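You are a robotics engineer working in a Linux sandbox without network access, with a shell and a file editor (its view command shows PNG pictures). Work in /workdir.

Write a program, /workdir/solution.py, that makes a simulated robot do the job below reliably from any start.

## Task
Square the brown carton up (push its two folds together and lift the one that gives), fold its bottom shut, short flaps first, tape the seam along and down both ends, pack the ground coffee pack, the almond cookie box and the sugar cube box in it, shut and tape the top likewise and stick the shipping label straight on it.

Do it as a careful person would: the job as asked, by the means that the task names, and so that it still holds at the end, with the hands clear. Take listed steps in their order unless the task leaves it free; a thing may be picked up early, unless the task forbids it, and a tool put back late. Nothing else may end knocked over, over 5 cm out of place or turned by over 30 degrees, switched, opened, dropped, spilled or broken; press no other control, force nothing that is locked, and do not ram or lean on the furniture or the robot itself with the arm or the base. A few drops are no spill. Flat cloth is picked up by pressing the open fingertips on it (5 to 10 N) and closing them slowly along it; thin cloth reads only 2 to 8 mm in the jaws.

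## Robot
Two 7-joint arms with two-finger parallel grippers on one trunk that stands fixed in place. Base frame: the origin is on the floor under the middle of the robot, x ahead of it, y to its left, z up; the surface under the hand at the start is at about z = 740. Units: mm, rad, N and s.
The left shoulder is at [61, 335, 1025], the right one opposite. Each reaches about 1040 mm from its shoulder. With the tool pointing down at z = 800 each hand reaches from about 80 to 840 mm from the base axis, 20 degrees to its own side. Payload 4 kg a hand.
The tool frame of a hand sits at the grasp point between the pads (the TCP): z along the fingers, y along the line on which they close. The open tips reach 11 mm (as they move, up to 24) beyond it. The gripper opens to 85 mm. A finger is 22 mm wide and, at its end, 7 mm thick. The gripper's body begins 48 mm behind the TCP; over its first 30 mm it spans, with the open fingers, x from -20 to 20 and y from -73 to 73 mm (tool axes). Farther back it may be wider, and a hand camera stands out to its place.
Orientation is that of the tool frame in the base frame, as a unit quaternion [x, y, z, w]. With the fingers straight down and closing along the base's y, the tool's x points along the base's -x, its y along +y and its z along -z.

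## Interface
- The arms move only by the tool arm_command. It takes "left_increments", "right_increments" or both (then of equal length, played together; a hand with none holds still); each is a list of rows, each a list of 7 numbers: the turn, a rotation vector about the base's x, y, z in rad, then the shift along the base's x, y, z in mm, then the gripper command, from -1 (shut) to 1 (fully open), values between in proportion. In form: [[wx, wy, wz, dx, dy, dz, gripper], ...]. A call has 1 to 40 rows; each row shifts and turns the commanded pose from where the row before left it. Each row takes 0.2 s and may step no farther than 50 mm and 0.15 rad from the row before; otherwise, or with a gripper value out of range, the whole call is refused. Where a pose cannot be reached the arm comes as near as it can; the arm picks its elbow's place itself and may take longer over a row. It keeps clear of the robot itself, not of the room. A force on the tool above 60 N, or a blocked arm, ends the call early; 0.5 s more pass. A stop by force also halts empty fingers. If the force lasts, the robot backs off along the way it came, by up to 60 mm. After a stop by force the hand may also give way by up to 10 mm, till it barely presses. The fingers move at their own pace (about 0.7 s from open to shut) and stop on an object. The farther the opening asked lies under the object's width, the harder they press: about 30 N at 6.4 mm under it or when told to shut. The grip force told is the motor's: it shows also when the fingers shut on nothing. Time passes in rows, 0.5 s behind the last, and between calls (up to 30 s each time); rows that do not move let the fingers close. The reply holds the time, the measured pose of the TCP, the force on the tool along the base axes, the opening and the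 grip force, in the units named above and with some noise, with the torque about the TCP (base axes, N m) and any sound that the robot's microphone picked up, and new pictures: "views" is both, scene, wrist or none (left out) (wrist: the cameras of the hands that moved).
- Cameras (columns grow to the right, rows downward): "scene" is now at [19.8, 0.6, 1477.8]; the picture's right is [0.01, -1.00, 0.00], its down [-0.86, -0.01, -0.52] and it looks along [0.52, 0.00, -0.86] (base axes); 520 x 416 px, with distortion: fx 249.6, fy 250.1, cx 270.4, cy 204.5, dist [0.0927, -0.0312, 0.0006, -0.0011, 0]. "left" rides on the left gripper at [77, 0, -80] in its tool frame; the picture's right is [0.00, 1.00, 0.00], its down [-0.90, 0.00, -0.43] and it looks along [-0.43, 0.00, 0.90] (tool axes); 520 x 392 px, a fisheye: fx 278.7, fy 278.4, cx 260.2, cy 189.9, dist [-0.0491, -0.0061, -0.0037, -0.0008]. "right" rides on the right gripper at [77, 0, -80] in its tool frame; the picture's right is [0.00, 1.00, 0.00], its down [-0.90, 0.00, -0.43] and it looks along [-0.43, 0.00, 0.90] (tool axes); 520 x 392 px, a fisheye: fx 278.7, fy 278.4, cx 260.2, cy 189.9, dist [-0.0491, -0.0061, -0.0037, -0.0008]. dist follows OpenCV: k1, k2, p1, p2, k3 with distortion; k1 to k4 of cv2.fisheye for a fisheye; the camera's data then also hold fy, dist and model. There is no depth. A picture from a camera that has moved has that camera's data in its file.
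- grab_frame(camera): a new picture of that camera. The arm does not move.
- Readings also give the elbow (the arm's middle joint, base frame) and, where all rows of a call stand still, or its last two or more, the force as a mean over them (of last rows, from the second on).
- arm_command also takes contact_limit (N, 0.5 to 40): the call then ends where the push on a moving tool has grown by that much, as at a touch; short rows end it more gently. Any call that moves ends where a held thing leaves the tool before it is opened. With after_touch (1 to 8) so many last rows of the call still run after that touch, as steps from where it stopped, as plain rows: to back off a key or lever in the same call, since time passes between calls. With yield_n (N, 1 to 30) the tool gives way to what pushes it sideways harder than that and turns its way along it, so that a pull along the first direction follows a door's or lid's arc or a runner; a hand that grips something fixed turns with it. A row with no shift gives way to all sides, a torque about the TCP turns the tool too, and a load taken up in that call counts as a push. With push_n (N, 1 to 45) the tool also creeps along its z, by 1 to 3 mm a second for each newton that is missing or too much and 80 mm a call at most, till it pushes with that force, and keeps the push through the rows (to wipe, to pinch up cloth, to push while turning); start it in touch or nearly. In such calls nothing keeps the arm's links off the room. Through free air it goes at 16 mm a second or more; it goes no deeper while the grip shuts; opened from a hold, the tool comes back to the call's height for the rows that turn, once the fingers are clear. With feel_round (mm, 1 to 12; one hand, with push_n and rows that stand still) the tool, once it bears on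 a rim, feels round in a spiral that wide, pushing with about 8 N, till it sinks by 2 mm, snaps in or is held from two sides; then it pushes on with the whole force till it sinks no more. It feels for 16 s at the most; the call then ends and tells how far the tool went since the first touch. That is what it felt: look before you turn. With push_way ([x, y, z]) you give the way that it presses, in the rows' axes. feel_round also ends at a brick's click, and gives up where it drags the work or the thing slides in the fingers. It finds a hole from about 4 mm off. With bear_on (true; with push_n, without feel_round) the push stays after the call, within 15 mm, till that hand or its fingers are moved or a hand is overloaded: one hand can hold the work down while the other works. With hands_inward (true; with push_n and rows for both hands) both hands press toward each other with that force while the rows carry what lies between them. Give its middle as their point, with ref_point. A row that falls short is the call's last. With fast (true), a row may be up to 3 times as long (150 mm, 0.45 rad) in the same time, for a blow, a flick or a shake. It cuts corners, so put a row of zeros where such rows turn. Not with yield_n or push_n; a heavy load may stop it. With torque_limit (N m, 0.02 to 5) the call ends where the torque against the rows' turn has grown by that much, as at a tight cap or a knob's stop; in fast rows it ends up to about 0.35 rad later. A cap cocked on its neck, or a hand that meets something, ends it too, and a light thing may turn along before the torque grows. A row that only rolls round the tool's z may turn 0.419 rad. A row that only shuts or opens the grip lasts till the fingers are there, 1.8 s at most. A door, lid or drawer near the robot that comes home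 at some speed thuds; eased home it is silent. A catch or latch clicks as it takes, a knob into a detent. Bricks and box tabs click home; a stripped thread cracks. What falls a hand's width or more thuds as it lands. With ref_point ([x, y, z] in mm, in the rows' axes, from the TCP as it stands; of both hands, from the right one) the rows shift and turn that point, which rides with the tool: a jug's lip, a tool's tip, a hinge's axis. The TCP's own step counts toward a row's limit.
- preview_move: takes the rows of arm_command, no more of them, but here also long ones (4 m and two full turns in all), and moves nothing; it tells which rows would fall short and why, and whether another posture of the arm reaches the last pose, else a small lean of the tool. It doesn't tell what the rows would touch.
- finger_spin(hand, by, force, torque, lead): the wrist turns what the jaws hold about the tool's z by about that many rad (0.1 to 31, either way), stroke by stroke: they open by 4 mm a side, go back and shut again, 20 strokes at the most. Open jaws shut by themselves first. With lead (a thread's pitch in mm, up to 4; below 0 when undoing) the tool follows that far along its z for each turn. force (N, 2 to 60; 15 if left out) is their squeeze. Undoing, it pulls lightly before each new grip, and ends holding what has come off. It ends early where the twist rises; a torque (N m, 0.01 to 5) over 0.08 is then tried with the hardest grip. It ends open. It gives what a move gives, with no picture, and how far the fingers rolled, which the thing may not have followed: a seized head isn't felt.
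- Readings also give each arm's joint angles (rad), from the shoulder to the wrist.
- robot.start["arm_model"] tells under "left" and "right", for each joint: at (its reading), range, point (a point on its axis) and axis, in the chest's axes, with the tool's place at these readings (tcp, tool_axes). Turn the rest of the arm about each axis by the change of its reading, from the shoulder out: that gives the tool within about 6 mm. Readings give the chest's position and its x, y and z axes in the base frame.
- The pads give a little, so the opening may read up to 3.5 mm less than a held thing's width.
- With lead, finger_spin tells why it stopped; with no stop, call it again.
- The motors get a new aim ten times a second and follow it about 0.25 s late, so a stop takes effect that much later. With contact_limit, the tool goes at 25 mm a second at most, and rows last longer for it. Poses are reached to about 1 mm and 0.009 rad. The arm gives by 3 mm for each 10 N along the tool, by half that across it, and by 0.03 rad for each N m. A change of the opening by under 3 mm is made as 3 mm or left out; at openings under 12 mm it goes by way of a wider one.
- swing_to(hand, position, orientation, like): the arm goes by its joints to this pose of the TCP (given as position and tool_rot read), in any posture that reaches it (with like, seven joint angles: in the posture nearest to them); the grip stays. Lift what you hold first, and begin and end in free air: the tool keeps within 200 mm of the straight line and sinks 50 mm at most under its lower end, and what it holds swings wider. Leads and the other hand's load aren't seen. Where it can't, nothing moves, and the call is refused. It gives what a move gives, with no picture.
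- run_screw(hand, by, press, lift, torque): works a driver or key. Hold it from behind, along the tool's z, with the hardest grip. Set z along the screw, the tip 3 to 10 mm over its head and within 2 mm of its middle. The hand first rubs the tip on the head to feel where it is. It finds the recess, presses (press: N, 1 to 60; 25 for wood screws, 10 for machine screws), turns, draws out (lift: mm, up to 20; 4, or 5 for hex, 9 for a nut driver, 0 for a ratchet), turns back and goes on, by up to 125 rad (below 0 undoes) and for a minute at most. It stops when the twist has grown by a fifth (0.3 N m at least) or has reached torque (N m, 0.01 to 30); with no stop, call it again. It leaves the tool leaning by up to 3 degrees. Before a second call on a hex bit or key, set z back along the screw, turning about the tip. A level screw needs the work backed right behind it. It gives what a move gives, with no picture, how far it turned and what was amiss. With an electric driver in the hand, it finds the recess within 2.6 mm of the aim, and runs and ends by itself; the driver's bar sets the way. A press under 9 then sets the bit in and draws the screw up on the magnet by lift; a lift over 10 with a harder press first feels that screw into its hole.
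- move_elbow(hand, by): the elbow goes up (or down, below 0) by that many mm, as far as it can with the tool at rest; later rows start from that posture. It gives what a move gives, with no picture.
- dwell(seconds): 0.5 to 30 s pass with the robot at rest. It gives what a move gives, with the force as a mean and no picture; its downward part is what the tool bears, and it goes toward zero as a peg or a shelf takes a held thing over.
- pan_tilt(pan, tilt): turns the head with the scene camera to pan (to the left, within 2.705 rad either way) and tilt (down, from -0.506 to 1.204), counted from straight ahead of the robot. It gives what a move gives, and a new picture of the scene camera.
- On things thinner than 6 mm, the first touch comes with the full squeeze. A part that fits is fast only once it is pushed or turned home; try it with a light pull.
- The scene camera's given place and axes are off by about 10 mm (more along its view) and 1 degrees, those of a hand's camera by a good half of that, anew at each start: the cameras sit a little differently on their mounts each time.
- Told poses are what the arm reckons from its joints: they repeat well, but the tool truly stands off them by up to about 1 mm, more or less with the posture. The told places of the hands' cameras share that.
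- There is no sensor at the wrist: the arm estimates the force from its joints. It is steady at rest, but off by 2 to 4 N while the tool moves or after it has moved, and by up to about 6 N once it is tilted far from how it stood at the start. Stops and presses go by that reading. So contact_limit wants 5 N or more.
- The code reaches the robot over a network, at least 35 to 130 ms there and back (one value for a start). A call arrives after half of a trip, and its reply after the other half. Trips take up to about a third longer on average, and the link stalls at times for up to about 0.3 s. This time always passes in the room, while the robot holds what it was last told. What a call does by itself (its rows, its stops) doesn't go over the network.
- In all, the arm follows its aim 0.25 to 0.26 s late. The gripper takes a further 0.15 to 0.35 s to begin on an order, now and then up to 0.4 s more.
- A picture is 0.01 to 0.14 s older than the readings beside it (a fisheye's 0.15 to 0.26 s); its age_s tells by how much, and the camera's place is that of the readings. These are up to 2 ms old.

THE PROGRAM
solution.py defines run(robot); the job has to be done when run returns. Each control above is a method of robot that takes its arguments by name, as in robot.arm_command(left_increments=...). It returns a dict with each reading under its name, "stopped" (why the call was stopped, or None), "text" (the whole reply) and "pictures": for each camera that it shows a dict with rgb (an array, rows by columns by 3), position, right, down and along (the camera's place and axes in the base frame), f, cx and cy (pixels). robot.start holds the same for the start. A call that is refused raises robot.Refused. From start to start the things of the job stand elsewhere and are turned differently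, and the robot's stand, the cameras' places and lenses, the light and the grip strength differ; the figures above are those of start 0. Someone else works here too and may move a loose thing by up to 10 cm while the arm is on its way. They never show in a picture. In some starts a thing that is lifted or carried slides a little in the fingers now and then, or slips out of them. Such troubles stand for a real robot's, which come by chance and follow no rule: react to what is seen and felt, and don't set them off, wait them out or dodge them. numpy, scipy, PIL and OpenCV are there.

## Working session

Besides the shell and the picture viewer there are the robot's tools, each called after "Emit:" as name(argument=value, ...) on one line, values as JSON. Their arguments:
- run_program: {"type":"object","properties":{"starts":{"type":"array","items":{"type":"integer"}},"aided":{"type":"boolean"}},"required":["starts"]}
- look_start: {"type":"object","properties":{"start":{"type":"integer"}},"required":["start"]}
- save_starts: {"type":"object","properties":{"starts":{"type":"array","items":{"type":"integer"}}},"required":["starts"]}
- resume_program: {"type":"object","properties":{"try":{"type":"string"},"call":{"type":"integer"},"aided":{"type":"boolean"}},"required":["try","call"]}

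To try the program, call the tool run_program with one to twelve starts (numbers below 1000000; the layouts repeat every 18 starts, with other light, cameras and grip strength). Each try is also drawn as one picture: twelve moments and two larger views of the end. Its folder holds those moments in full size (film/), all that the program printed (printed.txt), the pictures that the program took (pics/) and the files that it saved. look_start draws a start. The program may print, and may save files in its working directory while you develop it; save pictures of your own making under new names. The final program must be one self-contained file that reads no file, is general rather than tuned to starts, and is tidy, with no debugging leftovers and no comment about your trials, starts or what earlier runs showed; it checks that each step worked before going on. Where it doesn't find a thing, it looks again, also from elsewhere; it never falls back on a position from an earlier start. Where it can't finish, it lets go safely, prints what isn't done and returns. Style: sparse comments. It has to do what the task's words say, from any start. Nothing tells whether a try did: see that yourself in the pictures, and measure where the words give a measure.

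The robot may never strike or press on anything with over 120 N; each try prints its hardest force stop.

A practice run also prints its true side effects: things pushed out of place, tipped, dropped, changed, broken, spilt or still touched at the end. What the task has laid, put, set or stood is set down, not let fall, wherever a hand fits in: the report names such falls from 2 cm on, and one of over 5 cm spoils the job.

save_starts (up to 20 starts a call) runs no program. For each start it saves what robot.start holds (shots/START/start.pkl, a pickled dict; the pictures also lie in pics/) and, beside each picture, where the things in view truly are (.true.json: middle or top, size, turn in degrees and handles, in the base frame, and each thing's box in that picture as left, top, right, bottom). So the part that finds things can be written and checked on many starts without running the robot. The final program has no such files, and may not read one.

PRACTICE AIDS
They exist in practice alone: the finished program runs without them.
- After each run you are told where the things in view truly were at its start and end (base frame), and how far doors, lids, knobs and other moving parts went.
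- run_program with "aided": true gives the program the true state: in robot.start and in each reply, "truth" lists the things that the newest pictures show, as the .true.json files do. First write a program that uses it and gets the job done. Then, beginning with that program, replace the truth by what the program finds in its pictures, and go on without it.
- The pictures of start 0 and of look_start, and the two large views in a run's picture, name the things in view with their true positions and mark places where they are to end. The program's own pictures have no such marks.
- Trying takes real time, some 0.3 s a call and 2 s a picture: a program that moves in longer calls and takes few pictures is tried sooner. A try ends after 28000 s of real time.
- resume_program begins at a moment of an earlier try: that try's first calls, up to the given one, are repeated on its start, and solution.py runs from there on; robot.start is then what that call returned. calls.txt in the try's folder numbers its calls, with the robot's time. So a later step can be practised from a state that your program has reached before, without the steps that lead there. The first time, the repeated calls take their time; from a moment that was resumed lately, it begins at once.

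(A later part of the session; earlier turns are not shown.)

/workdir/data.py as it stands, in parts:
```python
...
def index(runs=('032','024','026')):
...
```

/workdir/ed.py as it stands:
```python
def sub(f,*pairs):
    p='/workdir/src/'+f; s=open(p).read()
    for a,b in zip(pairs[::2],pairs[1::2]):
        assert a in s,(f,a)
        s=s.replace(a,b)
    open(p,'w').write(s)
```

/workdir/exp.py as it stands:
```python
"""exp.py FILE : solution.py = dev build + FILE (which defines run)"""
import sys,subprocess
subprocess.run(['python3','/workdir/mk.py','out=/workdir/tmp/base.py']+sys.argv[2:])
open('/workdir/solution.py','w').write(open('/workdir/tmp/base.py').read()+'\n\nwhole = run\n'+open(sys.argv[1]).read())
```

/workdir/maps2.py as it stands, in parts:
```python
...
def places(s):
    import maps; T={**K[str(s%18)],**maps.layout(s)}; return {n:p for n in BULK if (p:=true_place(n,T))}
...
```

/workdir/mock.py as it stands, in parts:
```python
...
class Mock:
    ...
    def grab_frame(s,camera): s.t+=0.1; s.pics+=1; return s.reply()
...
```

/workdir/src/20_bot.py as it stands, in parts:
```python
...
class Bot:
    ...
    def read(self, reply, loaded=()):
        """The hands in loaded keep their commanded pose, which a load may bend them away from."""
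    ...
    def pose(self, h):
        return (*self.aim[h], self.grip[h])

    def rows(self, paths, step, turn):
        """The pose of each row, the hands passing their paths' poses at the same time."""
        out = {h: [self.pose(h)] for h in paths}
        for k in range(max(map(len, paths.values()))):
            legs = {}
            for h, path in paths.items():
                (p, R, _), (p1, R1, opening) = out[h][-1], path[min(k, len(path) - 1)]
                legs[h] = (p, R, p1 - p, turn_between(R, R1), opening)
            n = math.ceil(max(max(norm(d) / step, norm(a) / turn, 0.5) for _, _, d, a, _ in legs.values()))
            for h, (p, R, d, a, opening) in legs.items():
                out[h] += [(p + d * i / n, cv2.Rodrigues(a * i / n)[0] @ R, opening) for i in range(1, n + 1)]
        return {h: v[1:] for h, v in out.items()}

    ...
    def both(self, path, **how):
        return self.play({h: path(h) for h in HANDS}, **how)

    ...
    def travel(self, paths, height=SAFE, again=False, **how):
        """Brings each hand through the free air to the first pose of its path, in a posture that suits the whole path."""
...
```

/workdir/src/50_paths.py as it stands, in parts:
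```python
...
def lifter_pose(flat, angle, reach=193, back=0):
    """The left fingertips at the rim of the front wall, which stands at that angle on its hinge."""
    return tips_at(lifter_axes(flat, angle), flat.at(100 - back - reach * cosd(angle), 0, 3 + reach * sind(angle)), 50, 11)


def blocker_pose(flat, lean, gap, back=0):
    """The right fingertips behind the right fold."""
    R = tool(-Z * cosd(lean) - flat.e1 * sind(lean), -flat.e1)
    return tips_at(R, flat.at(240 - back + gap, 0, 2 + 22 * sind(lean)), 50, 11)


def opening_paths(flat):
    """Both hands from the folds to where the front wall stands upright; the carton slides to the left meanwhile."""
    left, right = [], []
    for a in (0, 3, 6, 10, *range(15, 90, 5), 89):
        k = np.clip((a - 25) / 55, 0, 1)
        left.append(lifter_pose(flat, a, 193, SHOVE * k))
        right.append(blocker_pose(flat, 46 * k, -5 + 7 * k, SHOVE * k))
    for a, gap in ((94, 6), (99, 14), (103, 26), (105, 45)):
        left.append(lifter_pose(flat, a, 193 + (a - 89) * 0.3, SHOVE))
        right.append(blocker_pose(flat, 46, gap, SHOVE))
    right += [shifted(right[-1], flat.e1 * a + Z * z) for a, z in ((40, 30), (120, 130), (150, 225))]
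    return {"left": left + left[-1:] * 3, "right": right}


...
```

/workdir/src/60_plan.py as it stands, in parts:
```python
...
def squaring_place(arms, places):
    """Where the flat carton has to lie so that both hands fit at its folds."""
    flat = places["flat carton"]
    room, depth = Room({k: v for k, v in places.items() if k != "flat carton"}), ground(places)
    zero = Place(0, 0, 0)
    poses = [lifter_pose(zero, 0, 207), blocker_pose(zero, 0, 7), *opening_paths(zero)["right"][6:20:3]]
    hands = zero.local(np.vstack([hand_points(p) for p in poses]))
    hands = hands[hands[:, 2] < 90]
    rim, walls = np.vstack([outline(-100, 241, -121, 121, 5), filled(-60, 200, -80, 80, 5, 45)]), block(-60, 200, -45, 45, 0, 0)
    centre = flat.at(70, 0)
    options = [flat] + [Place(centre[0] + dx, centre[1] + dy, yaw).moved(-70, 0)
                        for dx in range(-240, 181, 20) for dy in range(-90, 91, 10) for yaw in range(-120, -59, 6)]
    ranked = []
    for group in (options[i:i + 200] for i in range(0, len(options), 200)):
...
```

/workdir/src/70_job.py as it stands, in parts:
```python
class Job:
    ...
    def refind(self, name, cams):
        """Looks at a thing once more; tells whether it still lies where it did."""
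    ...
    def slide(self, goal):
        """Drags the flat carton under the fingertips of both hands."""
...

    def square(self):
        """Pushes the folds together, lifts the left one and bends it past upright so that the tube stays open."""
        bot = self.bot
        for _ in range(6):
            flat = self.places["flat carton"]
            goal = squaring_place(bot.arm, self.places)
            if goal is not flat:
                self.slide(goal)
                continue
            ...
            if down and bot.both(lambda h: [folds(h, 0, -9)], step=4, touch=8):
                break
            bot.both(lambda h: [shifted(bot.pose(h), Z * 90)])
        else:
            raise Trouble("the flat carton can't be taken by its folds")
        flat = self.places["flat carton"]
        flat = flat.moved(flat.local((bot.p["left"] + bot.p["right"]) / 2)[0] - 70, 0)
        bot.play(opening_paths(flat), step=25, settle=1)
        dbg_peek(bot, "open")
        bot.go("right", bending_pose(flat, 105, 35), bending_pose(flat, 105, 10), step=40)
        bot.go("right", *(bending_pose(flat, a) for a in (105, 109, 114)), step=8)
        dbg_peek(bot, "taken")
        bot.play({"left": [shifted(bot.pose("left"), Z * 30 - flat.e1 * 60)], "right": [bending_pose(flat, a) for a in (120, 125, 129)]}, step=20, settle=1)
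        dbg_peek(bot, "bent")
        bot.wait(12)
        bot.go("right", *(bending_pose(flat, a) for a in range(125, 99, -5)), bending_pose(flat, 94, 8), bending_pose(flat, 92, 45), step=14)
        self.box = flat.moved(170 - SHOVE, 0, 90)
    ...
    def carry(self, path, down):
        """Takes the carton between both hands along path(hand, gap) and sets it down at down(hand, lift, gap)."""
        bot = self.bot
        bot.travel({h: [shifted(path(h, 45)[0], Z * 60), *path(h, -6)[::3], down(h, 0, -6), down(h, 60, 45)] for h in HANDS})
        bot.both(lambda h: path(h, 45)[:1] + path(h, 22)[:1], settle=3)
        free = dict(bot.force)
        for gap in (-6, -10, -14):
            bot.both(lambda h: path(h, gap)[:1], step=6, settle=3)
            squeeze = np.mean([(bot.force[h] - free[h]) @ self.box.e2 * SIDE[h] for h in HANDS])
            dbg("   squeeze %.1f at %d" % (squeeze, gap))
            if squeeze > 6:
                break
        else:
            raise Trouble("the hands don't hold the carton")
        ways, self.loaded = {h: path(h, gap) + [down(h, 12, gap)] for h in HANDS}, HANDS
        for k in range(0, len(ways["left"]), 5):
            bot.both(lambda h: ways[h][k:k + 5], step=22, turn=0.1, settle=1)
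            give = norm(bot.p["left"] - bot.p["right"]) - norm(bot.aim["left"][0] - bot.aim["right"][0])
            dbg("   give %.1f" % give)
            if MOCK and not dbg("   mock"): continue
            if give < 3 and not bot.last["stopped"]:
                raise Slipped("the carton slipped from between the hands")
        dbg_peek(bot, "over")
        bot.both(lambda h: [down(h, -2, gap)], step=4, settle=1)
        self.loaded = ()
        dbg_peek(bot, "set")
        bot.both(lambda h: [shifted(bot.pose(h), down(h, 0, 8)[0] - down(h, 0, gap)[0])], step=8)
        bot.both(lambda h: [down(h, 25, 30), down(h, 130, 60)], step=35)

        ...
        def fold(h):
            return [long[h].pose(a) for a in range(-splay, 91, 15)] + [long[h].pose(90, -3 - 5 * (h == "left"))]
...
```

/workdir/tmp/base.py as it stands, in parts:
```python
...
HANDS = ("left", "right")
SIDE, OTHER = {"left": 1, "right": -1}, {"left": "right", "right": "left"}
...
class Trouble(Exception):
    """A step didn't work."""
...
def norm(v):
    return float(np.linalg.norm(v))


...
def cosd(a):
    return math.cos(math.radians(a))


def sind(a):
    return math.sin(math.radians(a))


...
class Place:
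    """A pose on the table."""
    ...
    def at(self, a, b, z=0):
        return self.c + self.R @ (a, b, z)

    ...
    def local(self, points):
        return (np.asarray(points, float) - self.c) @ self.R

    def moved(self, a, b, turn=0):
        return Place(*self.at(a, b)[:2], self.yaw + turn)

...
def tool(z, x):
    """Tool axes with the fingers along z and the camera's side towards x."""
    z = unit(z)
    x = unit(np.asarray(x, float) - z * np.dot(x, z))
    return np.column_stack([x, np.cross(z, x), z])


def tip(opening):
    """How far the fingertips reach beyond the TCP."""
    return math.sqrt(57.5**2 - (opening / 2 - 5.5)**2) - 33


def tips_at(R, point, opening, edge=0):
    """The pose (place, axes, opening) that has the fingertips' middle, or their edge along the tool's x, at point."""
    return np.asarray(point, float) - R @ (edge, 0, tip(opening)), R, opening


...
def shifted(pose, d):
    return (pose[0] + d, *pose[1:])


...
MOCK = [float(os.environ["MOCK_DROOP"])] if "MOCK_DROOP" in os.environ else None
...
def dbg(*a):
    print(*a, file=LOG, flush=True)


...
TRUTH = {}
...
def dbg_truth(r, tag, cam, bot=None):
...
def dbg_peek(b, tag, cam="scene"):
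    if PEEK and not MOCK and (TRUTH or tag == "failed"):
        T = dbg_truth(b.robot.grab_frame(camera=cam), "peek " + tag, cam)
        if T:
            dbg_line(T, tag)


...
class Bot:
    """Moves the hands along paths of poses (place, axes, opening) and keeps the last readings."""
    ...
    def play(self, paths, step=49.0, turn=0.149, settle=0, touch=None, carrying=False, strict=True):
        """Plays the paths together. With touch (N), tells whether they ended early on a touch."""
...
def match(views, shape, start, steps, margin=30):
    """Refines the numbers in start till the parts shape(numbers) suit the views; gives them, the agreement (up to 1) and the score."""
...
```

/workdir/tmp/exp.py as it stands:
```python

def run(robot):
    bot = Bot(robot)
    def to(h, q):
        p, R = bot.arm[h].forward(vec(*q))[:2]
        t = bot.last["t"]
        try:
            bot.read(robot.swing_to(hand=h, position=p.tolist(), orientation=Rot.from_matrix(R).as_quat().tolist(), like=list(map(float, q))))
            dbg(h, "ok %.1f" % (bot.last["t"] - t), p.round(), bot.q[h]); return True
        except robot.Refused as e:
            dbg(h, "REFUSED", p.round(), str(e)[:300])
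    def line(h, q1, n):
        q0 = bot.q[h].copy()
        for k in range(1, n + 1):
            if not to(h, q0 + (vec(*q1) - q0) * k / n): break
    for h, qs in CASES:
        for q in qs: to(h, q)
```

Emit:
resume_program(try="035_start55", call=38, aided=true)

```text
start 55: the program ran to its end; ended at 181 s after 108 calls; force stops 0; side effects: none; picture: runs/038_start55/film.png
truly, at the start (base frame, mm): brown carton middle [518.0, -214.0, 742.0], turned -31.0 degrees; ground coffee pack middle [307.0, -26.0, 760.0], turned -1.0 degrees; brown carton inside top [495.0, -252.0, 813.0], turned -31.0 degrees; almond cookie box middle [290.0, 109.0, 759.0], turned -11.0 degrees; sugar cube box middle [431.0, 22.0, 755.0], turned -124.0 degrees; shipping label middle [582.0, 26.0, 815.0], turned -85.0 degrees; red tape gun middle [425.0, -581.0, 769.0], turned 6.0 degrees; brown carton back bottom flap middle [593.0, -361.0, 751.0], turned to 0.0 degrees (shut 90.0, open 0.0); brown carton front bottom flap middle [473.0, -288.0, 742.0], turned to 0.0 degrees (shut 90.0, open 0.0); brown carton left bottom flap middle [450.0, -269.0, 748.0], turned to 0.0 degrees (shut 90.0, open 0.0); brown carton back wall middle [638.0, -287.0, 751.0], turned to 178.0 degrees (shut 90.0, open 0.0); label feeder middle [612.0, 29.0, 777.0], turned -85.0 degrees; brown carton left wall middle [492.0, -199.0, 748.0], turned to 2.0 degrees (shut 90.0, open 0.0); brown carton back top flap middle [683.0, -214.0, 751.0], turned to 0.0 degrees (shut 90.0, open 0.0); brown carton left top flap middle [535.0, -128.0, 748.0], turned to 0.0 degrees (shut 90.0, open 0.0); brown carton front top flap middle [563.0, -141.0, 742.0], turned to 0.0 degrees (shut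 90.0, open 0.0)
truly, at the end (base frame, mm): ground coffee pack middle [307.0, -26.0, 760.0], turned -1.0 degrees; brown carton inside top [501.0, -211.0, 813.0], turned -75.0 degrees; almond cookie box middle [290.0, 109.0, 759.0], turned -11.0 degrees; sugar cube box middle [431.0, 22.0, 755.0], turned -124.0 degrees; shipping label middle [582.0, 26.0, 815.0], turned -85.0 degrees; brown carton left wall middle [536.0, -170.0, 748.0], turned to 2.0 degrees (shut 90.0, open 0.0); brown carton left top flap middle [616.0, -149.0, 748.0], turned to 0.1 degrees (shut 90.0, open 0.0); brown carton back wall middle [580.0, -334.0, 751.0], turned to 178.0 degrees (shut 90.0, open 0.0); brown carton left bottom flap middle [457.0, -192.0, 748.0], turned to 0.0 degrees (shut 90.0, open 0.0); label feeder middle [612.0, 29.0, 777.0], turned -85.0 degrees; brown carton front top flap middle [627.0, -177.0, 742.0], turned to 0.0 degrees (shut 90.0, open 0.0); brown carton front bottom flap middle [461.0, -222.0, 742.0], turned to 0.1 degrees (shut 90.0, open 0.0); brown carton back bottom flap middle [497.0, -357.0, 750.0], turned to 0.4 degrees (shut 90.0, open 0.0); brown carton back top flap middle [664.0, -312.0, 751.0], turned to 0.0 degrees (shut 90.0, open 0.0); red tape gun middle [425.0, -581.0, 769.0], turned 6.0 degrees; red napkin middle [602.0, 271.0, 748.0], its own corners [[572.0, 398.0, 741.0], [641.0, 216.0, 754.0], [619.0, 318.0, 755.0], [730.0, 265.0, 749.0]], 36% lying open
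truly, parts that move: brown carton back bottom flap turns from 90 (shut) to 0 (open) degrees: 0 at the start, 0 to 0.5 on the way, 0.4 at the end; brown carton front bottom flap turns from 90 (shut) to 0 (open) degrees: 0 at the start, 0 to 0.1 on the way, 0.1 at the end; brown carton left bottom flap turns from 90 (shut) to 0 (open) degrees: 0 at the start, 0 to 0 on the way, 0 at the end; brown carton back wall turns from 90 (shut) to 0 (open) degrees: 178 at the start, 166.8 to 178 on the way, 178 at the end; brown carton left wall turns from 90 (shut) to 0 (open) degrees: 2 at the start, 2 to 13.3 on the way, 2 at the end; brown carton back top flap turns from 90 (shut) to 0 (open) degrees: 0 at the start, 0 to 0 on the way, 0 at the end; brown carton left top flap turns from 90 (shut) to 0 (open) degrees: 0 at the start, 0 to 0.1 on the way, 0.1 at the end; brown carton front top flap turns from 90 (shut) to 0 (open) degrees: 0 at the start, 0 to 0.1 on the way, 0 at the end
```

```bash
cd /workdir && ./lg $(ls runs | tail -1) 1 200 170 | grep -v "^#"
```

```text
-- 1.5 0 2 5
  a 0 [-109.2    1.    23. ] [-10.7  -1.6   3.3]  r [252.3  -0.6  23.5] [ 8.   0.6 -0.5] 178.0
  a 3 [-109.3    1.    23. ] [-10.9  -1.7   3.4]  r [252.   -0.8  30.3] [ 7.5  0.8 -0.7] 178.0
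  a 6 [-109.5    1.2   23. ] [-11.3  -1.6   3.4]  r [251.6  -0.6  37.8] [ 8.7  0.1 -0.2] 178.0
  a 10 [-109.7    1.2   23. ] [-11.6  -1.6   3.5]  r [250.7  -0.6  47.3] [ 9.4 -0.   0. ] 178.0
  a 15 [-110.1    1.2   22.8] [-12.3  -1.6   3.6]  r [249.2  -0.3  59. ] [10.1  0.6  1.4] 178.0
  a 20 [-110.5    1.5   23.1] [-13.4  -1.7   3.9]  r [247.4  -0.7  70.1] [12.9  1.5  2.5] 178.0
  a 25 [-111.4    1.8   23. ] [-15.1  -1.7   4.3]  r [244.4  -0.8  82.5] [14.9  1.6  2.7] 178.0
   T back bw=178 lw=2
-- 3 0 2 2
  a 0 [-110.1    0.6   24.7] [-6.2 -0.5  2.1]  r [251.8  -0.   23.2] [4.1 1.9 0.6] 178.0
  a 3 [-110.3    0.6   24.7] [-6.6 -0.6  2.1]  r [251.5   0.   30.4] [ 4.1  1.4 -0.2] 178.0
  a 6 [-110.4    0.7   24.7] [-6.9 -0.7  2.2]  r [250.9   0.4  37.3] [ 3.6  0.8 -0.1] 178.0
  a 10 [-110.5    0.7   24.7] [-7.2 -0.6  2.2]  r [250.2   0.1  47.2] [ 3.4  1.6 -0.3] 178.0
  a 15 [-111.     0.6   24.6] [-8.  -0.7  2.4]  r [248.7  -0.2  59.4] [ 5.   1.1 -0.6] 178.0
  a 20 [-111.4    0.8   24.6] [-9.1 -0.8  2.4]  r [246.6  -0.2  70.5] [ 7.2  1.1 -0.6] 178.0
  a 25 [-112.5    1.    24.7] [-10.5  -1.    2.7]  r [243.7  -0.3  82.4] [10.  1.  1.] 178.0
   T back bw=178 lw=2
-- 3 0 5 5
  a 0 [-109.7    1.6   24.8] [-9.3 -0.6  2.4]  r [251.8  -0.4  26.4] [6.7 1.  0.5] 178.0
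  a 3 [-109.9    1.7   24.7] [-9.8 -0.7  2.4]  r [251.7  -0.6  33.4] [7.4 0.7 0. ] 178.0
  a 6 [-109.9    1.7   24.7] [-9.8 -0.7  2.4]  r [251.4  -0.3  40.5] [ 6.9  1.  -0.3] 178.0
  a 10 [-110.1    1.7   24.7] [-10.3  -0.7   2.5]  r [250.5   0.3  50. ] [7.5 0.2 0. ] 178.0
  a 15 [-110.5    1.7   24.6] [-11.1  -0.8   2.7]  r [248.8  -0.3  62.2] [9.2 0.1 0.8] 178.0
  a 20 [-110.9    1.8   24.5] [-12.1  -0.8   2.9]  r [246.9  -0.1  73.4] [11.4  0.2  1.6] 178.0
  a 25 [-111.7    2.    24.5] [-14.1  -1.1   3.4]  r [243.9  -0.5  85.2] [13.4  0.8  2.8] 178.0
   T back bw=178 lw=2
-- 1.5 17 10 5
  a 0 [-109.2    1.3   23.2] [-10.2   0.5   2.7]  r [257.8  -0.4  26.9] [ 9.7  0.1 -0.5] 178.0
  a 3 [-109.2    1.4   23.2] [-10.4   0.5   2.4]  r [257.2   0.1  34.4] [ 9.1  0.5 -0.6] 178.0
  a 6 [-109.3    1.4   23.2] [-10.7   0.5   2.4]  r [256.7   0.1  41.4] [ 8.5  0.5 -0.7] 178.0
  a 10 [-109.5    1.5   23.2] [-11.    0.6   2.6]  r [256.   -0.4  50.2] [ 8.6  1.1 -0.3] 178.0
  a 15 [-109.9    1.5   23.1] [-11.7   0.5   2.7]  r [254.2  -0.7  62.6] [11.8  1.4  0.4] 178.0
  a 20 [-110.4    1.6   23.1] [-12.8   0.3   2.9]  r [252.2  -0.6  74.7] [13.   1.7  1.5] 178.0
  a 25 [-111.5    1.8   23.3] [-14.5   0.2   3.5]  r [249.2  -0.5  86. ] [14.4  1.3  2.4] 178.0
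   T back bw=178 lw=2
-- 3 17 8.4 5
  a 0 [-109.7    1.5   24.2] [-9.7  0.4  2.6]  r [257.    0.1  25.3] [7.2 1.2 0.6] 178.0
  a 3 [-109.8    1.5   24.2] [-10.2   0.4   2.7]  r [257.    0.3  33. ] [ 7.4  0.3 -0.3] 178.0
  a 6 [-109.8    1.5   24.1] [-10.2   0.3   2.7]  r [256.5   0.7  39.5] [ 7.4  0.2 -0.5] 178.0
  a 10 [-110.     1.5   24.1] [-10.5   0.4   2.7]  r [255.7  -0.   49.2] [ 9.1  0.  -0. ] 178.0
  a 15 [-110.2    1.5   24.1] [-11.1   0.2   2.8]  r [254.1   0.6  61.1] [ 9.5  0.1 -0.4] 178.0
  a 20 [-110.9    1.8   24. ] [-12.3   0.    3.2]  r [251.6   0.   73.1] [12.9  1.1  1. ] 178.0
  a 25 [-111.5    1.9   23.9] [-14.   -0.1   3.6]  r [247.7   0.5  84.4] [14.2  0.6  1.6] 166.8
   T back bw=178 lw=2
-- 4.5 10 6 5
  a 0 [-109.5    0.9   26.3] [-8.3  0.1  2. ]  r [255.4   0.6  25.3] [7.5 0.5 0.4] 178.0
  a 3 [-109.5    1.    26.3] [-8.7  0.1  2.1]  r [255.1   0.7  32. ] [ 7.5  0.9 -0.4] 178.0
  a 6 [-109.8    0.9   26.3] [-9.2  0.1  2.2]  r [254.7   0.2  39.1] [ 8.   1.1 -0.4] 178.0
  a 10 [-110.     1.    26.1] [-9.8  0.   2.3]  r [253.6   0.5  49.3] [ 7.9  1.2 -0.4] 178.0
  a 15 [-110.3    1.    26.1] [-10.4   0.    2.4]  r [252.2   0.2  61. ] [9.5 0.8 0.1] 178.0
  a 20 [-111.     1.    26.1] [-11.6  -0.3   2.7]  r [249.9  -0.4  72.3] [13.   0.6  1.8] 178.0
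  a 25 [-111.8    1.4   26. ] [-13.1  -0.5   3.4]  r [247.4   0.3  83.5] [15.3 -0.2  2.6] 177.9
   T back bw=178 lw=2
```

```bash
cd /workdir && cat > tmp/x1.py <<'E'
def run(robot):
    bot = Bot(robot)
    TRUTH['x'] = (0, {})
    flat = Place(545, -198, -75.5)
    def left(a, reach, z, lean):
        return tips_at(tool(-Z * cosd(lean) + flat.e1 * sind(lean), flat.e1), flat.at(100 - reach * cosd(a), 0, z + reach * sind(a)), 50, 11)
    def right(lean, gap, z):
        return tips_at(tool(-Z * cosd(lean) - flat.e1 * sind(lean), -flat.e1), flat.at(240 + gap, 0, z), 50, 11)
    for zl, ll, zr, lr, a in ((2.5, 0, 8.4, 17, 6), (2.5, 0, 6.5, 12, 6), (2.5, 0, 5, 8, 6), (1, 0, 6.5, 12, 6), (4, 0, 6.5, 12, 6), (4, 7, 8.4, 17, 6), (5.5, 7, 8.4, 17, 6), (2.5, 0, 10, 17, 6), (2.5, 0, 2, 0, 6), (4, 0, 2, 0, 6), (4, 0, 2, 0, 0), (2.5, 0, 7.5, 15, 0)):
        bot.play({"left": [left(0, 208, zl, ll)], "right": [right(lr, 9, zr)]}, step=10, settle=2)
        bot.play({"left": [left(0, 197, zl, ll)], "right": [right(lr, -2, zr)]}, step=10, settle=2)
        z0 = [flat.local(bot.p[h] + bot.R[h] @ (11, 0, tip(50)))[2] for h in HANDS]
        out = []
        for sq in (2, 4, 6, 9, 12, 15, 18):
            bot.play({"left": [left(a, 199 - sq, zl, ll)], "right": [right(lr, -sq, zr)]}, step=25, settle=3)
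            T = dbg_truth(robot.grab_frame(camera="scene"), "p", "scene")
            bw = T["back wall"]["now"]
            out.append("%.0f:%.0f" % ((bot.force["right"] - bot.force["left"]) @ flat.e1 / 2, 178 - bw))
            if bw < 175: break
        dbg("--", zl, ll, zr, lr, a, "z %.1f %.1f" % tuple(z0), *out)
        bot.play({"left": [left(a, 196, zl, ll), left(0, 197, zl, ll)], "right": [right(lr, -2, zr)]}, step=10, settle=3)
        bot.play({"left": [left(0, 208, zl, ll)], "right": [right(lr, 9, zr)]}, step=10, settle=4)
E
python3 exp.py tmp/x1.py
```

```text
1991 lines
```

Emit:
resume_program(try="035_start55", call=38, aided=true)

```text
start 55: the program ran to its end; ended at 283 s after 202 calls; force stops 0; side effects: coffee carton left is still touched; picture: runs/039_start55/film.png
truly, at the start (base frame, mm): brown carton middle [518.0, -214.0, 742.0], turned -31.0 degrees; ground coffee pack middle [307.0, -26.0, 760.0], turned -1.0 degrees; brown carton inside top [495.0, -252.0, 813.0], turned -31.0 degrees; almond cookie box middle [290.0, 109.0, 759.0], turned -11.0 degrees; sugar cube box middle [431.0, 22.0, 755.0], turned -124.0 degrees; shipping label middle [582.0, 26.0, 815.0], turned -85.0 degrees; red tape gun middle [425.0, -581.0, 769.0], turned 6.0 degrees; brown carton back bottom flap middle [593.0, -361.0, 751.0], turned to 0.0 degrees (shut 90.0, open 0.0); brown carton front bottom flap middle [473.0, -288.0, 742.0], turned to 0.0 degrees (shut 90.0, open 0.0); brown carton left bottom flap middle [450.0, -269.0, 748.0], turned to 0.0 degrees (shut 90.0, open 0.0); brown carton back wall middle [638.0, -287.0, 751.0], turned to 178.0 degrees (shut 90.0, open 0.0); label feeder middle [612.0, 29.0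, 777.0], turned -85.0 degrees; brown carton left wall middle [492.0, -199.0, 748.0], turned to 2.0 degrees (shut 90.0, open 0.0); brown carton back top flap middle [683.0, -214.0, 751.0], turned to 0.0 degrees (shut 90.0, open 0.0); brown carton left top flap middle [535.0, -128.0, 748.0], turned to 0.0 degrees (shut 90.0, open 0.0); brown carton front top flap middle [563.0, -141.0, 742.0], turned to 0.0 degrees (shut 90.0, open 0.0)
truly, at the end (base frame, mm): ground coffee pack middle [307.0, -26.0, 760.0], turned -1.0 degrees; brown carton inside top [489.0, -175.0, 813.0], turned -76.0 degrees; almond cookie box middle [290.0, 109.0, 759.0], turned -11.0 degrees; sugar cube box middle [431.0, 22.0, 755.0], turned -124.0 degrees; shipping label middle [582.0, 26.0, 815.0], turned -85.0 degrees; brown carton left wall middle [525.0, -135.0, 748.0], turned to 2.0 degrees (shut 90.0, open 0.0); brown carton left top flap middle [605.0, -116.0, 748.0], turned to 0.1 degrees (shut 90.0, open 0.0); brown carton left bottom flap middle [445.0, -155.0, 748.0], turned to 0.0 degrees (shut 90.0, open 0.0); brown carton front top flap middle [616.0, -144.0, 742.0], turned to 0.1 degrees (shut 90.0, open 0.0); brown carton front bottom flap middle [449.0, -186.0, 742.0], turned to 0.1 degrees (shut 90.0, open 0.0); label feeder middle [612.0, 29.0, 777.0], turned -85.0 degrees; brown carton right top flap middle [654.0, -310.0, 744.0], turned to 0.1 degrees (shut 90.0, open 0.0); brown carton right bottom flap middle [494.0, -350.0, 744.0], turned to -0.0 degrees (shut 90.0, open 0.0); brown carton back wall middle [566.0, -300.0, 751.0], turned to 178.0 degrees (shut 90.0, open 0.0); brown carton back top flap middle [650.0, -280.0, 751.0], turned to 0.0 degrees (shut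 90.0, open 0.0); brown carton back bottom flap middle [483.0, -321.0, 750.0], turned to 0.4 degrees (shut 90.0, open 0.0)
truly, parts that move: brown carton back bottom flap turns from 90 (shut) to 0 (open) degrees: 0 at the start, 0 to 0.5 on the way, 0.4 at the end; brown carton front bottom flap turns from 90 (shut) to 0 (open) degrees: 0 at the start, 0 to 0.1 on the way, 0.1 at the end; brown carton left bottom flap turns from 90 (shut) to 0 (open) degrees: 0 at the start, 0 to 0 on the way, 0 at the end; brown carton back wall turns from 90 (shut) to 0 (open) degrees: 178 at the start, 172.7 to 178 on the way, 178 at the end; brown carton left wall turns from 90 (shut) to 0 (open) degrees: 2 at the start, 2 to 7.3 on the way, 2 at the end; brown carton back top flap turns from 90 (shut) to 0 (open) degrees: 0 at the start, 0 to 0 on the way, 0 at the end; brown carton left top flap turns from 90 (shut) to 0 (open) degrees: 0 at the start, 0 to 0.1 on the way, 0.1 at the end; brown carton front top flap turns from 90 (shut) to 0 (open) degrees: 0 at the start, 0 to 0.1 on the way, 0.1 at the end
```

```bash
cd /workdir && ./lg $(ls runs | tail -1) 1 400 170 | grep -v "^#"
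```

```text
-- 2.5 0 8.4 17 6 z 2.6 8.0 4:0 7:0 9:0 14:0 18:4
-- 2.5 0 6.5 12 6 z 2.7 6.5 4:0 7:0 10:0 14:0 18:0 22:0 26:0
-- 2.5 0 5 8 6 z 3.7 5.4 5:0 8:0 10:0 14:0 19:0 24:0 28:0
-- 1 0 6.5 12 6 z 1.9 6.7 4:0 8:0 10:0 15:0 18:5
-- 4 0 6.5 12 6 z 4.6 6.8 4:0 6:0 9:0 13:0 18:0 22:0 26:5
-- 4 7 8.4 17 6 z 4.8 8.1 3:0 6:0 10:0 14:5
-- 5.5 7 8.4 17 6 z 6.9 8.6 1:0 1:0 1:0 1:0 1:0 0:0 0:0
-- 2.5 0 10 17 6 z 7.8 10.2 1:0 1:0 0:0 1:0 1:0 1:0 1:0
-- 2.5 0 2 0 6 z 7.7 2.6 -0:0 0:0 0:0 1:0 1:0 2:0 1:0
-- 4 0 2 0 6 z 7.9 2.1 1:0 1:0 1:0 1:0 1:0 1:0 1:0
-- 4 0 2 0 0 z 7.9 2.7 2:0 2:0 2:0 2:0 4:0 5:0 5:0
-- 2.5 0 7.5 15 0 z 7.9 7.9 3:0 3:0 3:0 3:0 3:0 3:0 6:0
```

```bash
cd /workdir && cat > tmp/e1.py <<'E'
exec(open('/workdir/ed.py').read())
sub('50_paths.py','''    return tips_at(R, flat.at(240 - back + gap, 0, 2 + 22 * sind(lean)), 50, 11)''','''    return tips_at(R, flat.at(240 - back + gap, 0, 2.3 + 22 * sind(lean)), 50, 11)''',
'''"""The right fingertips behind the right fold."""''','''"""The right fingertips behind the right fold; at the least lean their edge is level with its crease."""''',
'0, 3 + reach * sind(angle)), 50, 11)','0, 3.2 + reach * sind(angle)), 50, 11)',
'blocker_pose(flat, 46 * k,','blocker_pose(flat, 17 + 29 * k,')
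sub('60_plan.py','blocker_pose(zero, 0, 7)','blocker_pose(zero, 17, 7)')
s=open('/workdir/src/70_job.py').read()
a=s.index('    def square(self):'); b=s.index('        dbg_peek(bot, "open")')
s=s[:a]+'''    def take_folds(self, high):
        """Brings the fingertips against both folds, higher than their creases by high, and gives the carton's place as they feel it."""
        bot = self.bot
        for _ in range(6):
            flat = self.places["flat carton"]
            goal = squaring_place(bot.arm, self.places)
            if goal is not flat:
                self.slide(goal)
                continue

            def folds(h, z=0, gap=8):
                flat = self.places["flat carton"]
                return shifted(lifter_pose(flat, 0, 200 + gap) if h == "left" else blocker_pose(flat, 17, gap + 1), Z * (z + high[h]))
            ways = opening_paths(flat)
            bot.travel({h: [folds(h, 85), folds(h), *ways[h][::4], ways[h][-1]] for h in HANDS}, 870, settle=1)
            if not self.refind("flat carton", HANDS):
                continue
            bot.both(lambda h: [folds(h, 62)])
            down = not bot.both(lambda h: [folds(h)], step=8, touch=12) and all(bot.p[h][2] < folds(h)[0][2] + 3 for h in HANDS)
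            if down and bot.both(lambda h: [folds(h, 0, -9)], step=4, touch=8):
                flat = self.places["flat carton"]
                return flat.moved(np.mean([(bot.p[h] - folds(h, 0, 0)[0]) @ flat.e1 for h in HANDS]), 0)
            bot.both(lambda h: [shifted(bot.pose(h), Z * 90)])
        raise Trouble("the flat carton can't be taken by its folds")

    def open_folds(self):
        """Pushes the folds together and lifts the left one. If it doesn't give, they are taken anew at other heights."""
        bot = self.bot
        for high in ((0, 0), (-1.2, 1), (0.8, -1.2), (-1.2, -1.2), (0.8, 1)):
            high = dict(zip(HANDS, high))
            flat = self.take_folds(high)
            ways = {h: [shifted(pose, Z * high[h]) for pose in way] for h, way in opening_paths(flat).items()}
            bot.both(lambda h: ways[h][:11], step=25, settle=1)
            dbg("   give %.1f" % bot.give())
            dbg_peek(bot, "half")
            if -3 < bot.give() < 20:
                bot.both(lambda h: opening_paths(flat)[h][11:], step=25, settle=1)
                return flat
            bot.both(lambda h: ways[h][10::-1], step=25)
            bot.both(lambda h: [shifted(ways[h][0], Z * z - flat.e1 * SIDE[h] * 16) for z in (0, 90)], step=25)
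        raise Trouble("the flat carton doesn't give")

    def square(self):
        """Opens the carton into a tube and bends that past upright so that it stays open."""
        bot, flat = self.bot, self.open_folds()
'''+s[b:]
open('/workdir/src/70_job.py','w').write(s)
sub('70_job.py','''            give = norm(bot.p["left"] - bot.p["right"]) - norm(bot.aim["left"][0] - bot.aim["right"][0])
            dbg("   give %.1f" % give)
            if MOCK and not dbg("   mock"): continue
            if give < 3 and not bot.last["stopped"]:''','''            dbg("   give %.1f" % bot.give())
            if MOCK and not dbg("   mock"): continue
            if bot.give() < 3 and not bot.last["stopped"]:''')
sub('20_bot.py','''    def rows(self, paths''','''    def give(self):
        """How far the thing between the hands holds them apart, beyond what was commanded."""
        return norm(self.p["left"] - self.p["right"]) - norm(self.aim["left"][0] - self.aim["right"][0])

    def rows(self, paths''')
E
python3 tmp/e1.py; python3 mk.py inspect until=2; for s in 032_start4 032_start40; do ./lg $s 1 900 140 | sed -n '/== 4/,/== 5/p' | grep -A22 "roller -11[5-7]" | grep -v "^   T" | sed 's/|l [^|]*|r//' | head -26; done; ls runs | grep 032 | tr '\n' ' '
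```

```text
2012 lines
032_start0 032_start1 032_start10 032_start12 032_start13 032_start15 032_start2 032_start3 032_start5 032_start6 032_start8 grep: runs/032_start4/log.txt: No such file or directory
grep: runs/032_start40/log.txt: No such file or directory
```

```bash
cd /workdir && for s in 0 1 2 5 13; do echo $s; ./lg 032_start$s 1 900 160 | sed -n '/== 4/,/== 5/p' | grep  "roller\|snap\|rip" | sed -e 's/^#.*|r [^ ]* F[^ ]*//' -e 's/roller//' | tr -s ' ' | awk '/^ w/{h=$0;next}{print $0,h;h=""}' | tail -n +6; done
```

```text
0
 109.5 -0.8 174.5 lean -13.0 aim 105.0 173.0 F [ 0.7 -1.6 -3.7]  w22 heard=rip
 82.5 -0.2 185.5 lean -12.5 aim 80.0 182.0 F [1.1 0.8 2.6]  w22 heard=rip
 79.9 -0.0 185.5 lean -12.5 aim 78.0 181.5 F [0.6 0.2 1.9]  w22 heard=rip
 gun droop 3.9 grip [-44.7 -18.3 1.2] 
 2.6 1.5 185.2 lean -12.7 aim 0.0 181.5 F [ 1. -0.5 3.4]  w22 heard=rip, rip
 -95.5 -1.1 182.5 lean -51.0 aim -96.0 181.5 F [-0.6 -0.4 -2.9]  w22 heard=rip, rip, rip
 -118.3 -1.5 169.2 lean -50.4 aim -117.0 170.0 F [-1.5 1.3 -6.4] 
 -115.5 -0.1 166.5 lean -49.3 aim -110.0 170.0 F [-4.6 0.3 -6.8]  w22 heard=rip
 -114.9 -0.9 138.7 lean -49.4 aim -110.0 141.0 F [-4.7 -0.3 -6.5]  w22 heard=rip
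 -114.6 -0.6 112.0 lean -49.4 aim -110.0 114.0 F [-5.7 0.6 -3.8]  w22 heard=rip
 -114.4 -1.1 112.3 lean -44.3 aim -110.0 115.0 F [-5.2 -1.6 -6.4] 
 -115.4 -1.1 117.2 lean -40.3 aim -110.0 120.0 F [-5.8 -0.3 -6.6]  w22 heard=snap
 -135.7 -1.7 121.8 lean -37.6 aim -135.0 121.0 F [-1.9 -1.7 -5.1] 
 -78.3 -170.2 197.0 lean -25.3 aim -80.0 196.0 F [-1.7 -0.6 -6.2] 
1
 107.7 0.1 175.7 lean -13.2 aim 103.6 173.0 F [ 4.6 -0.3 -0.5]  w22 heard=rip
 81.7 0.5 186.1 lean -12.7 aim 80.0 182.0 F [2.6 0.1 3.8]  w22 heard=rip
 79.7 0.4 186.1 lean -12.7 aim 78.0 182.1 F [2.5 0.6 3.3]  w22 heard=rip
 gun droop 21.2 grip [-50.7 -17.1 -2.2] 
 5.5 1.1 185.5 lean -13.2 aim 0.0 182.1 F [2.8 0.4 6.6]  w22 heard=rip, rip
 -96.6 1.4 182.5 lean -51.3 aim -96.0 182.1 F [ 1.8 -0.1 -1.1]  w22 heard=rip, rip, rip
 -119.0 1.2 168.7 lean -50.8 aim -117.0 170.0 F [-0. 0.5 -1.9]  w22 heard=rip
 -115.4 2.8 167.7 lean -50.1 aim -110.0 170.0 F [-3.8 0.8 -1.9]  w22 heard=rip
 -112.8 2.3 167.3 lean -50.0 aim -107.8 170.0 F [-4.9 0.9 -1. ] 
 -110.9 2.4 166.6 lean -49.8 aim -104.9 170.0 F [-5.6 0.5 -0.9] 
 -110.6 2.8 138.8 lean -49.9 aim -104.9 141.0 F [-3.5 -0.8 -2.5]  w23 heard=rip
 -110.4 2.2 111.5 lean -49.8 aim -104.9 114.0 F [-4.3 -0.2 -2.5] 
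 -109.7 1.7 112.7 lean -45.0 aim -104.9 115.0 F [-3.2 -0.6 -3.7] 
 -110.2 2.4 117.8 lean -40.9 aim -104.9 120.0 F [-4.1 -1. -2.8]  w23 heard=snap
 -135.6 0.4 120.5 lean -38.0 aim -135.0 121.0 F [ 1.1 0.1 -2.9] 
 -80.1 -168.5 195.9 lean -25.1 aim -80.0 196.0 F [ 0.9 0.9 -2.7] 
2
 109.1 0.7 174.3 lean -13.1 aim 104.0 173.0 F [ 2.4 -1.4 -5.3]  w22 heard=rip
 82.8 0.9 186.4 lean -12.7 aim 80.0 182.0 F [2.1 0.6 3.8]  w22 heard=rip
 81.0 1.1 186.4 lean -12.7 aim 78.0 182.4 F [1.8 0.5 5.1] 
 gun droop 4.1 grip [-44.2 -17.9 1.2] 
 2.6 1.1 185.4 lean -12.7 aim 0.0 182.4 F [ 0.9 -0.2 -1.2]  w22 heard=rip, rip
 -96.1 1.0 182.9 lean -51.0 aim -96.0 182.4 F [ 0.8 -0.2 -3.1]  w22 heard=rip, rip, rip, rip
 -119.4 1.1 168.8 lean -50.2 aim -117.0 170.0 F [-0.8 0. -5. ] 
 -116.3 2.0 167.0 lean -49.3 aim -110.0 170.0 F [-4.2 -0. -6.1]  w22 heard=rip
 -115.5 2.4 138.2 lean -49.5 aim -110.0 141.0 F [-4.8 -0.5 -4.2]  w22 heard=rip
 -115.2 2.5 111.8 lean -49.6 aim -110.0 114.0 F [-4.3 0.6 -5. ]  w22 heard=rip
 -114.8 2.1 113.4 lean -44.8 aim -110.0 115.0 F [-3.7 -0.2 -6.4] 
 -115.7 2.0 117.1 lean -40.4 aim -110.0 120.0 F [-4.3 -0.7 -8.5]  w22 heard=snap
 -136.3 0.7 121.7 lean -37.9 aim -135.0 121.0 F [ 0.8 -0.6 -6. ] 
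 -78.4 -169.0 197.6 lean -25.6 aim -80.0 196.0 F [ 0.3 0.7 -6.4] 
5
 80.3 0.7 182.5 lean -12.1 aim 80.0 182.0 F [ 0.8 -1. 1. ] 
 78.9 -0.1 179.8 lean -12.2 aim 78.0 178.5 F [-0. -0.5 3.3] 
13
 109.4 -0.6 174.3 lean -13.3 aim 104.6 173.0 F [ 1.6 -2.2 1.4]  w22 heard=rip
 82.9 1.9 186.2 lean -13.0 aim 80.0 182.0 F [ 1.1 -1.7 7.8]  w22 heard=rip
 80.0 1.0 186.3 lean -12.6 aim 78.0 182.2 F [ 1.4 -2.3 7.2]  w22 heard=rip
 gun droop 1.7 grip [-44.2 -17.4 1.4] 
 2.3 0.9 185.5 lean -12.6 aim 0.0 182.2 F [ 0.1 -2.8 6.7]  w22 heard=rip, rip
 -96.6 -0.3 183.8 lean -51.1 aim -96.0 182.2 F [-0.7 -3.9 1.4]  w22 heard=rip, rip, rip, rip
 -119.5 -0.1 168.5 lean -50.2 aim -117.0 170.0 F [-1.4 -3.3 0.7]  w22 heard=rip
 -115.9 0.6 168.3 lean -49.4 aim -110.0 170.0 F [-6.7 -4.4 1.8]  w22 heard=rip
 -115.1 0.6 167.7 lean -49.2 aim -107.8 170.0 F [-7.1 -4.9 1.8] 
 -114.6 0.4 138.7 lean -49.3 aim -107.8 141.0 F [-6.5 -3.8 0.2]  w22 heard=rip
 -114.5 0.0 111.7 lean -49.3 aim -107.8 114.0 F [-6.3 -2.5 1.9]  w22 heard=rip
 -114.0 0.1 112.2 lean -44.4 aim -107.8 115.0 F [-4.4 -2.7 0.1] 
 -115.0 -0.1 117.7 lean -40.2 aim -107.8 120.0 F [-7.3 -3.8 -1.2]  w22 heard=snap
 -135.6 0.8 122.1 lean -37.9 aim -135.0 121.0 F [-0.5 -3.6 1.6] 
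 -78.2 -170.5 197.2 lean -25.5 aim -80.0 196.0 F [-1.6 -3.6 0.2] 
```

```bash
cd /workdir && for r in runs/032_start* runs/026_start* runs/024_start*; do for st in 4 9; do ./lg $(basename $r) 1 2000 160 | sed -n "/== $st /,/== $((st+1)) /p" | python3 -c "
import sys,re
h='';w='';out=[];on=False;dr=''
for l in sys.stdin:
    if l[0]=='#':
        w=re.findall(r' w(\d+)',l)[-1]; h=''.join(x[0] for x in re.findall('rip|snap',l))
    m=re.match(r'\s+gun droop ([-\d.]+)',l)
    if m: dr=m[1]
    m=re.match(r'\s+roller (\S+) (\S+) (\S+) lean (\S+)\s+aim (\S+) (\S+)\s+F \[\s*(\S+)',l)
    if m and -120<float(m[5])<-97: out.append('%.0f/%.0f/%.0f F%.0f%s%s'%(-float(m[1]),float(m[3]),-float(m[4]),-float(m[7]),'' if w=='22' else 'w'+w,h.upper()))
if out: print('$(basename $r)',$st,'d'+dr,' | '.join(out))
"; done; done
```

```text
032_start0 4 d3.9 118/169/50 F2 | 116/166/49 F5R | 115/139/49 F5R | 115/112/49 F6R | 114/112/44 F5 | 115/117/40 F6S
032_start1 4 d21.2 119/169/51 F0R | 115/168/50 F4R | 113/167/50 F5w23 | 111/167/50 F6w23 | 111/139/50 F4w23R | 110/112/50 F4w23 | 110/113/45 F3w23 | 110/118/41 F4w23S
032_start1 9 d34.4 118/105/51 F-1 | 113/103/50 F3R | 111/102/50 F5 | 110/73/50 F4R | 110/46/50 F3RSR | 110/48/45 F3
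032_start12 4 d33.9 118/166/50 F1 | 116/164/49 F6R | 115/136/49 F5R | 115/109/50 F4R | 115/111/44 F4 | 115/116/40 F4S
032_start12 9 d35.6 115/104/51 F-0 | 112/103/51 F4R | 112/74/50 F4 | 112/46/50 F5RSR | 112/48/46 F4
032_start13 4 d1.7 120/168/50 F1R | 116/168/49 F7R | 115/168/49 F7 | 115/139/49 F6R | 114/112/49 F6R | 114/112/44 F4 | 115/118/40 F7S
032_start13 9 d0.5 118/104/51 F1 | 113/103/51 F4 | 112/101/50 F6R | 111/72/50 F6R | 111/45/50 F4RSR | 111/46/45 F5
032_start15 4 d3.8 119/170/50 F4 | 116/168/49 F7R | 115/139/49 F7R | 115/113/50 F7R | 114/113/45 F6 | 115/118/40 F7S
032_start15 9 d7.3 115/106/51 F-0 | 111/106/51 F5 | 110/107/51 F8 | 110/75/50 F6R | 110/48/50 F5RSR | 109/50/45 F4
032_start2 4 d4.1 119/169/50 F1 | 116/167/49 F4R | 116/138/50 F5R | 115/112/50 F4R | 115/113/45 F4 | 116/117/40 F4S
032_start2 9 d36.4 118/104/51 F2 | 112/103/51 F3 | 111/102/50 F5 | 110/72/50 F4 | 111/45/50 F5 | 110/46/45 F4 | 111/52/41 F5S
032_start3 4 d34.6 118/168/50 F-2 | 115/166/50 F2R | 115/137/50 F1R | 115/110/50 F3 | 114/112/45 F0 | 116/116/40 F2S
032_start6 4 d35.3 118/167/51 F0 | 116/164/50 F3 | 114/136/50 F2 | 114/110/50 F4 | 114/112/45 F0 | 114/116/41 F4S
032_start6 9 d35.4 116/105/51 F-1 | 112/104/51 F4 | 110/102/50 F5R | 109/73/50 F4R | 109/46/50 F2RSR | 109/48/45 F4
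032_start8 4 d22.9 119/167/50 F7R | 117/164/49 F11 | 117/135/49 F10R | 116/108/49 F11 | 116/110/44 F9S
026_start14 4 d-0.8 119/166/50 F-3R | 116/165/49 F3R | 116/136/49 F3R | 116/108/49 F1R | 115/108/45 F1 | 117/111/41 F3S
026_start9 4 d35.1 120/166/50 F-0 | 116/164/49 F3 | 115/163/49 F4R | 114/135/49 F2w23R | 114/106/49 F3w23 | 114/108/45 F2w23 | 118/109/40 F6w23 | 121/110/36 F9w23 | 125/110/32 F11w23
024_start14 4 d1.1 101/175/54 F-3w24 | 93/152/54 F-2w28R | 91/126/55 F-2w32R | 91/126/50 F-2w34 | 91/126/47 F-2w34R | 91/127/43 F-1w35 | 91/127/40 F-1w36
024_start17 4 d35.7 102/173/53 F1w24 | 95/148/53 F0w32R | 95/119/53 F-0w38 | 96/118/48 F-0w39 | 97/118/44 F1w40 | 98/117/40 F1w40 | 99/116/36 F1w41
024_start17 9 d34.5 100/107/53 F0w24 | 93/82/53 F-2w31R | 93/54/53 F-2w38 | 94/52/48 F1w39 | 96/51/44 F0w40 | 96/51/40 F2w40 | 96/51/36 F0w40
024_start9 4 d34.0 100/174/53 F1w24 | 94/150/54 F-1w32R | 93/121/54 F-1w38 | 94/119/48 F-0w39 | 96/119/44 F1w40 | 96/118/40 F1w40 | 97/118/36 F0w41
```

```bash
cd /workdir && ./lg 032_start6 1 2000 170 | sed -n "/== 4 /,/== 5 /p" | sed 's/|l [^|]*|r//' | head -60
```

```text
== 4 taping the bottom  call 86 t=170 box 519 -207 14.0
#87 fetch_gun:1201 t=172  546,-521,880 F-0,0,-0 w55
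#89 fetch_gun:1204 t=174  547,-520,820 F-0,1,-0 w55
#90 fetch_gun:1205 t=176  547,-520,770 F1,-0,-2 w55
#91 fetch_gun:1205 t=179  547,-520,770 F0,-1,-1 w22
#92 fetch_gun:1206 t=182  546,-520,1040 F-0,0,-4 w22
   gun droop 35.7 grip [-53.  -17.2  -5.6]
#94 tape:1242 t=186  623,-278,1176 F0,2,-2 w22
#95 tape:1243 t=188  636,-173,1063 F1,2,-4 w22
   roller 130.4 -1.0 126.0 lean -12.2  aim 130.0 126.0  F [ 1.5  1.3 -3.6]
   gun droop 35.3 grip [-53.5 -17.2  -5.7]
#97 tape:1247 t=190  616,-178,1064 F3,2,-3 w22
   roller 112.7 -0.9 126.7 lean -13.1  aim 108.0 126.0  F [ 3.2  0.8 -3.2]
#98 tape:1247 t=192  613,-178,1064 F3,3,-2 w22 heard=rip
   roller 112.1 -0.8 127.1 lean -13.8  aim 104.2 126.0  F [ 3.9  2.  -2.4]
#99 tape:1253 t=194  612,-178,1112 F2,2,-1 w22 heard=rip
   roller 109.7 -1.0 174.7 lean -13.3  aim 104.2 173.0  F [ 2.   1.4 -1.2]
#100 tape:1255 t=197  587,-184,1123 F1,1,5 w22 heard=rip
   roller 82.1 -0.7 185.6 lean -12.7  aim 80.0 182.0  F [0.9 0.4 5.3]
#101 tape:1257 t=198  586,-185,1122 F1,1,6 w22 heard=rip
   roller 80.4 -0.6 185.5 lean -12.7  aim 78.0 181.6  F [1.3 0.6 5.5]
   T on top c=502,-137,861 yaw=-166.0 tilt=90 bb=90 bw=93 fb=90 lb=90 lw=87 rb=90 rw=87
#103 tape:1260 t=200  585,-185,1123 F1,2,-2 w22 STOP row 2 (left hand): the held thing left the tool; the commanded pose is now the measured
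#104 tape:1260 t=203  586,-184,1122 F1,2,4 w22
#105 tape:1262 t=205  586,-184,1122 F0,1,4 w22
   T side c=502,-139,861 yaw=-166.0 tilt=90 bb=90 bw=93 fb=90 lb=90 lw=87 rb=90 rw=87
   gun droop 35.3 grip [-53.4 -17.8  -5.9]
#108 tape:1265 t=209  510,-203,1122 F0,1,6 w22 heard=rip, rip
   roller 4.4 0.9 185.7 lean -13.1  aim 0.0 181.6  F [0.7 1.1 5.7]
#109 tape:1266 t=216  298,-256,1069 F-1,2,1 w22 heard=rip, rip, rip, rip
   roller -95.2 -0.0 182.2 lean -51.7  aim -96.0 181.6  F [-0.5  1.9  0.8]
   T near c=502,-139,861 yaw=-166.0 tilt=90 bb=90 bw=93 fb=90 ft=-2 lb=90 lw=87 rb=90 rw=87
#111 tape:1268 t=219  278,-261,1056 F-1,2,-4 w22
   roller -118.3 0.3 167.2 lean -50.7  aim -117.0 170.0  F [-0.2  2.5 -3.8]
   T round c=502,-139,861 yaw=-166.0 tilt=90 bb=90 bw=93 fb=90 ft=-2 lb=90 lw=87 rb=90 rw=87
#113 tape:1272 t=221  283,-259,1055 F-3,1,-3 w22
   roller -115.5 1.2 164.3 lean -49.7  aim -110.0 170.0  F [-3.   2.2 -3.2]
#114 tape:1276 t=224  283,-259,1027 F-3,2,-2 w22
   roller -114.4 1.2 136.3 lean -50.0  aim -110.0 141.0  F [-2.3  2.5 -2.4]
   NO RIP down the near end
#115 tape:1277 t=226  284,-259,1000 F-4,-0,-2 w22
   roller -113.9 0.7 109.5 lean -50.0  aim -110.0 114.0  F [-3.9  0.7 -2.2]
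   NO RIP down the near end
   T down c=502,-139,861 yaw=-166.0 tilt=90 bb=90 bw=93 fb=90 ft=-2 lb=90 lw=87 rb=90 rw=87
#117 tape:1280 t=228  296,-256,1012 F-1,3,-4 w22
   roller -113.9 1.1 111.6 lean -45.1  aim -110.0 115.0  F [-0.5  2.8 -3.6]
#118 tape:1280 t=229  307,-254,1024 F-4,1,-4 w22 heard=snap
   roller -114.5 1.0 116.1 lean -41.0  aim -110.0 120.0  F [-3.9  1.7 -3.6]
#119 tape:1285 t=230  296,-257,1033 F-1,0,-3 w22
   roller -136.0 0.0 119.1 lean -37.9  aim -135.0 121.0  F [-0.5  0.3 -2.7]
   T cut c=502,-139,861 yaw=-166.0 tilt=90 bb=90 bw=93 fb=90 ft=-2 lb=90 lw=87 rb=90 rw=87
#121 tape:1287 t=233  430,-399,1124 F-1,1,-4 w22
   roller -79.9 -169.5 194.6 lean -25.3  aim -80.0 196.0  F [-0.5  1.5 -3.8]
#122 tape:1289 t=234  431,-398,1124 F-1,1,-2 w22
#123 return_gun:1218 t=239  528,-525,1016 F-1,-1,-5 w22
#124 return_gun:1219 t=240  527,-523,905 F0,-1,-5 w22
#125 return_gun:1220 t=244  528,-523,771 F-3,0,6 w22
#126 return_gun:1221 t=247  528,-523,771 F-1,-0,-1 w55
#127 return_gun:1222 t=248  527,-523,877 F-0,-1,-2 w55
== 5 turning the carton over  call 128 t=248 box 519 -207 14.0
```

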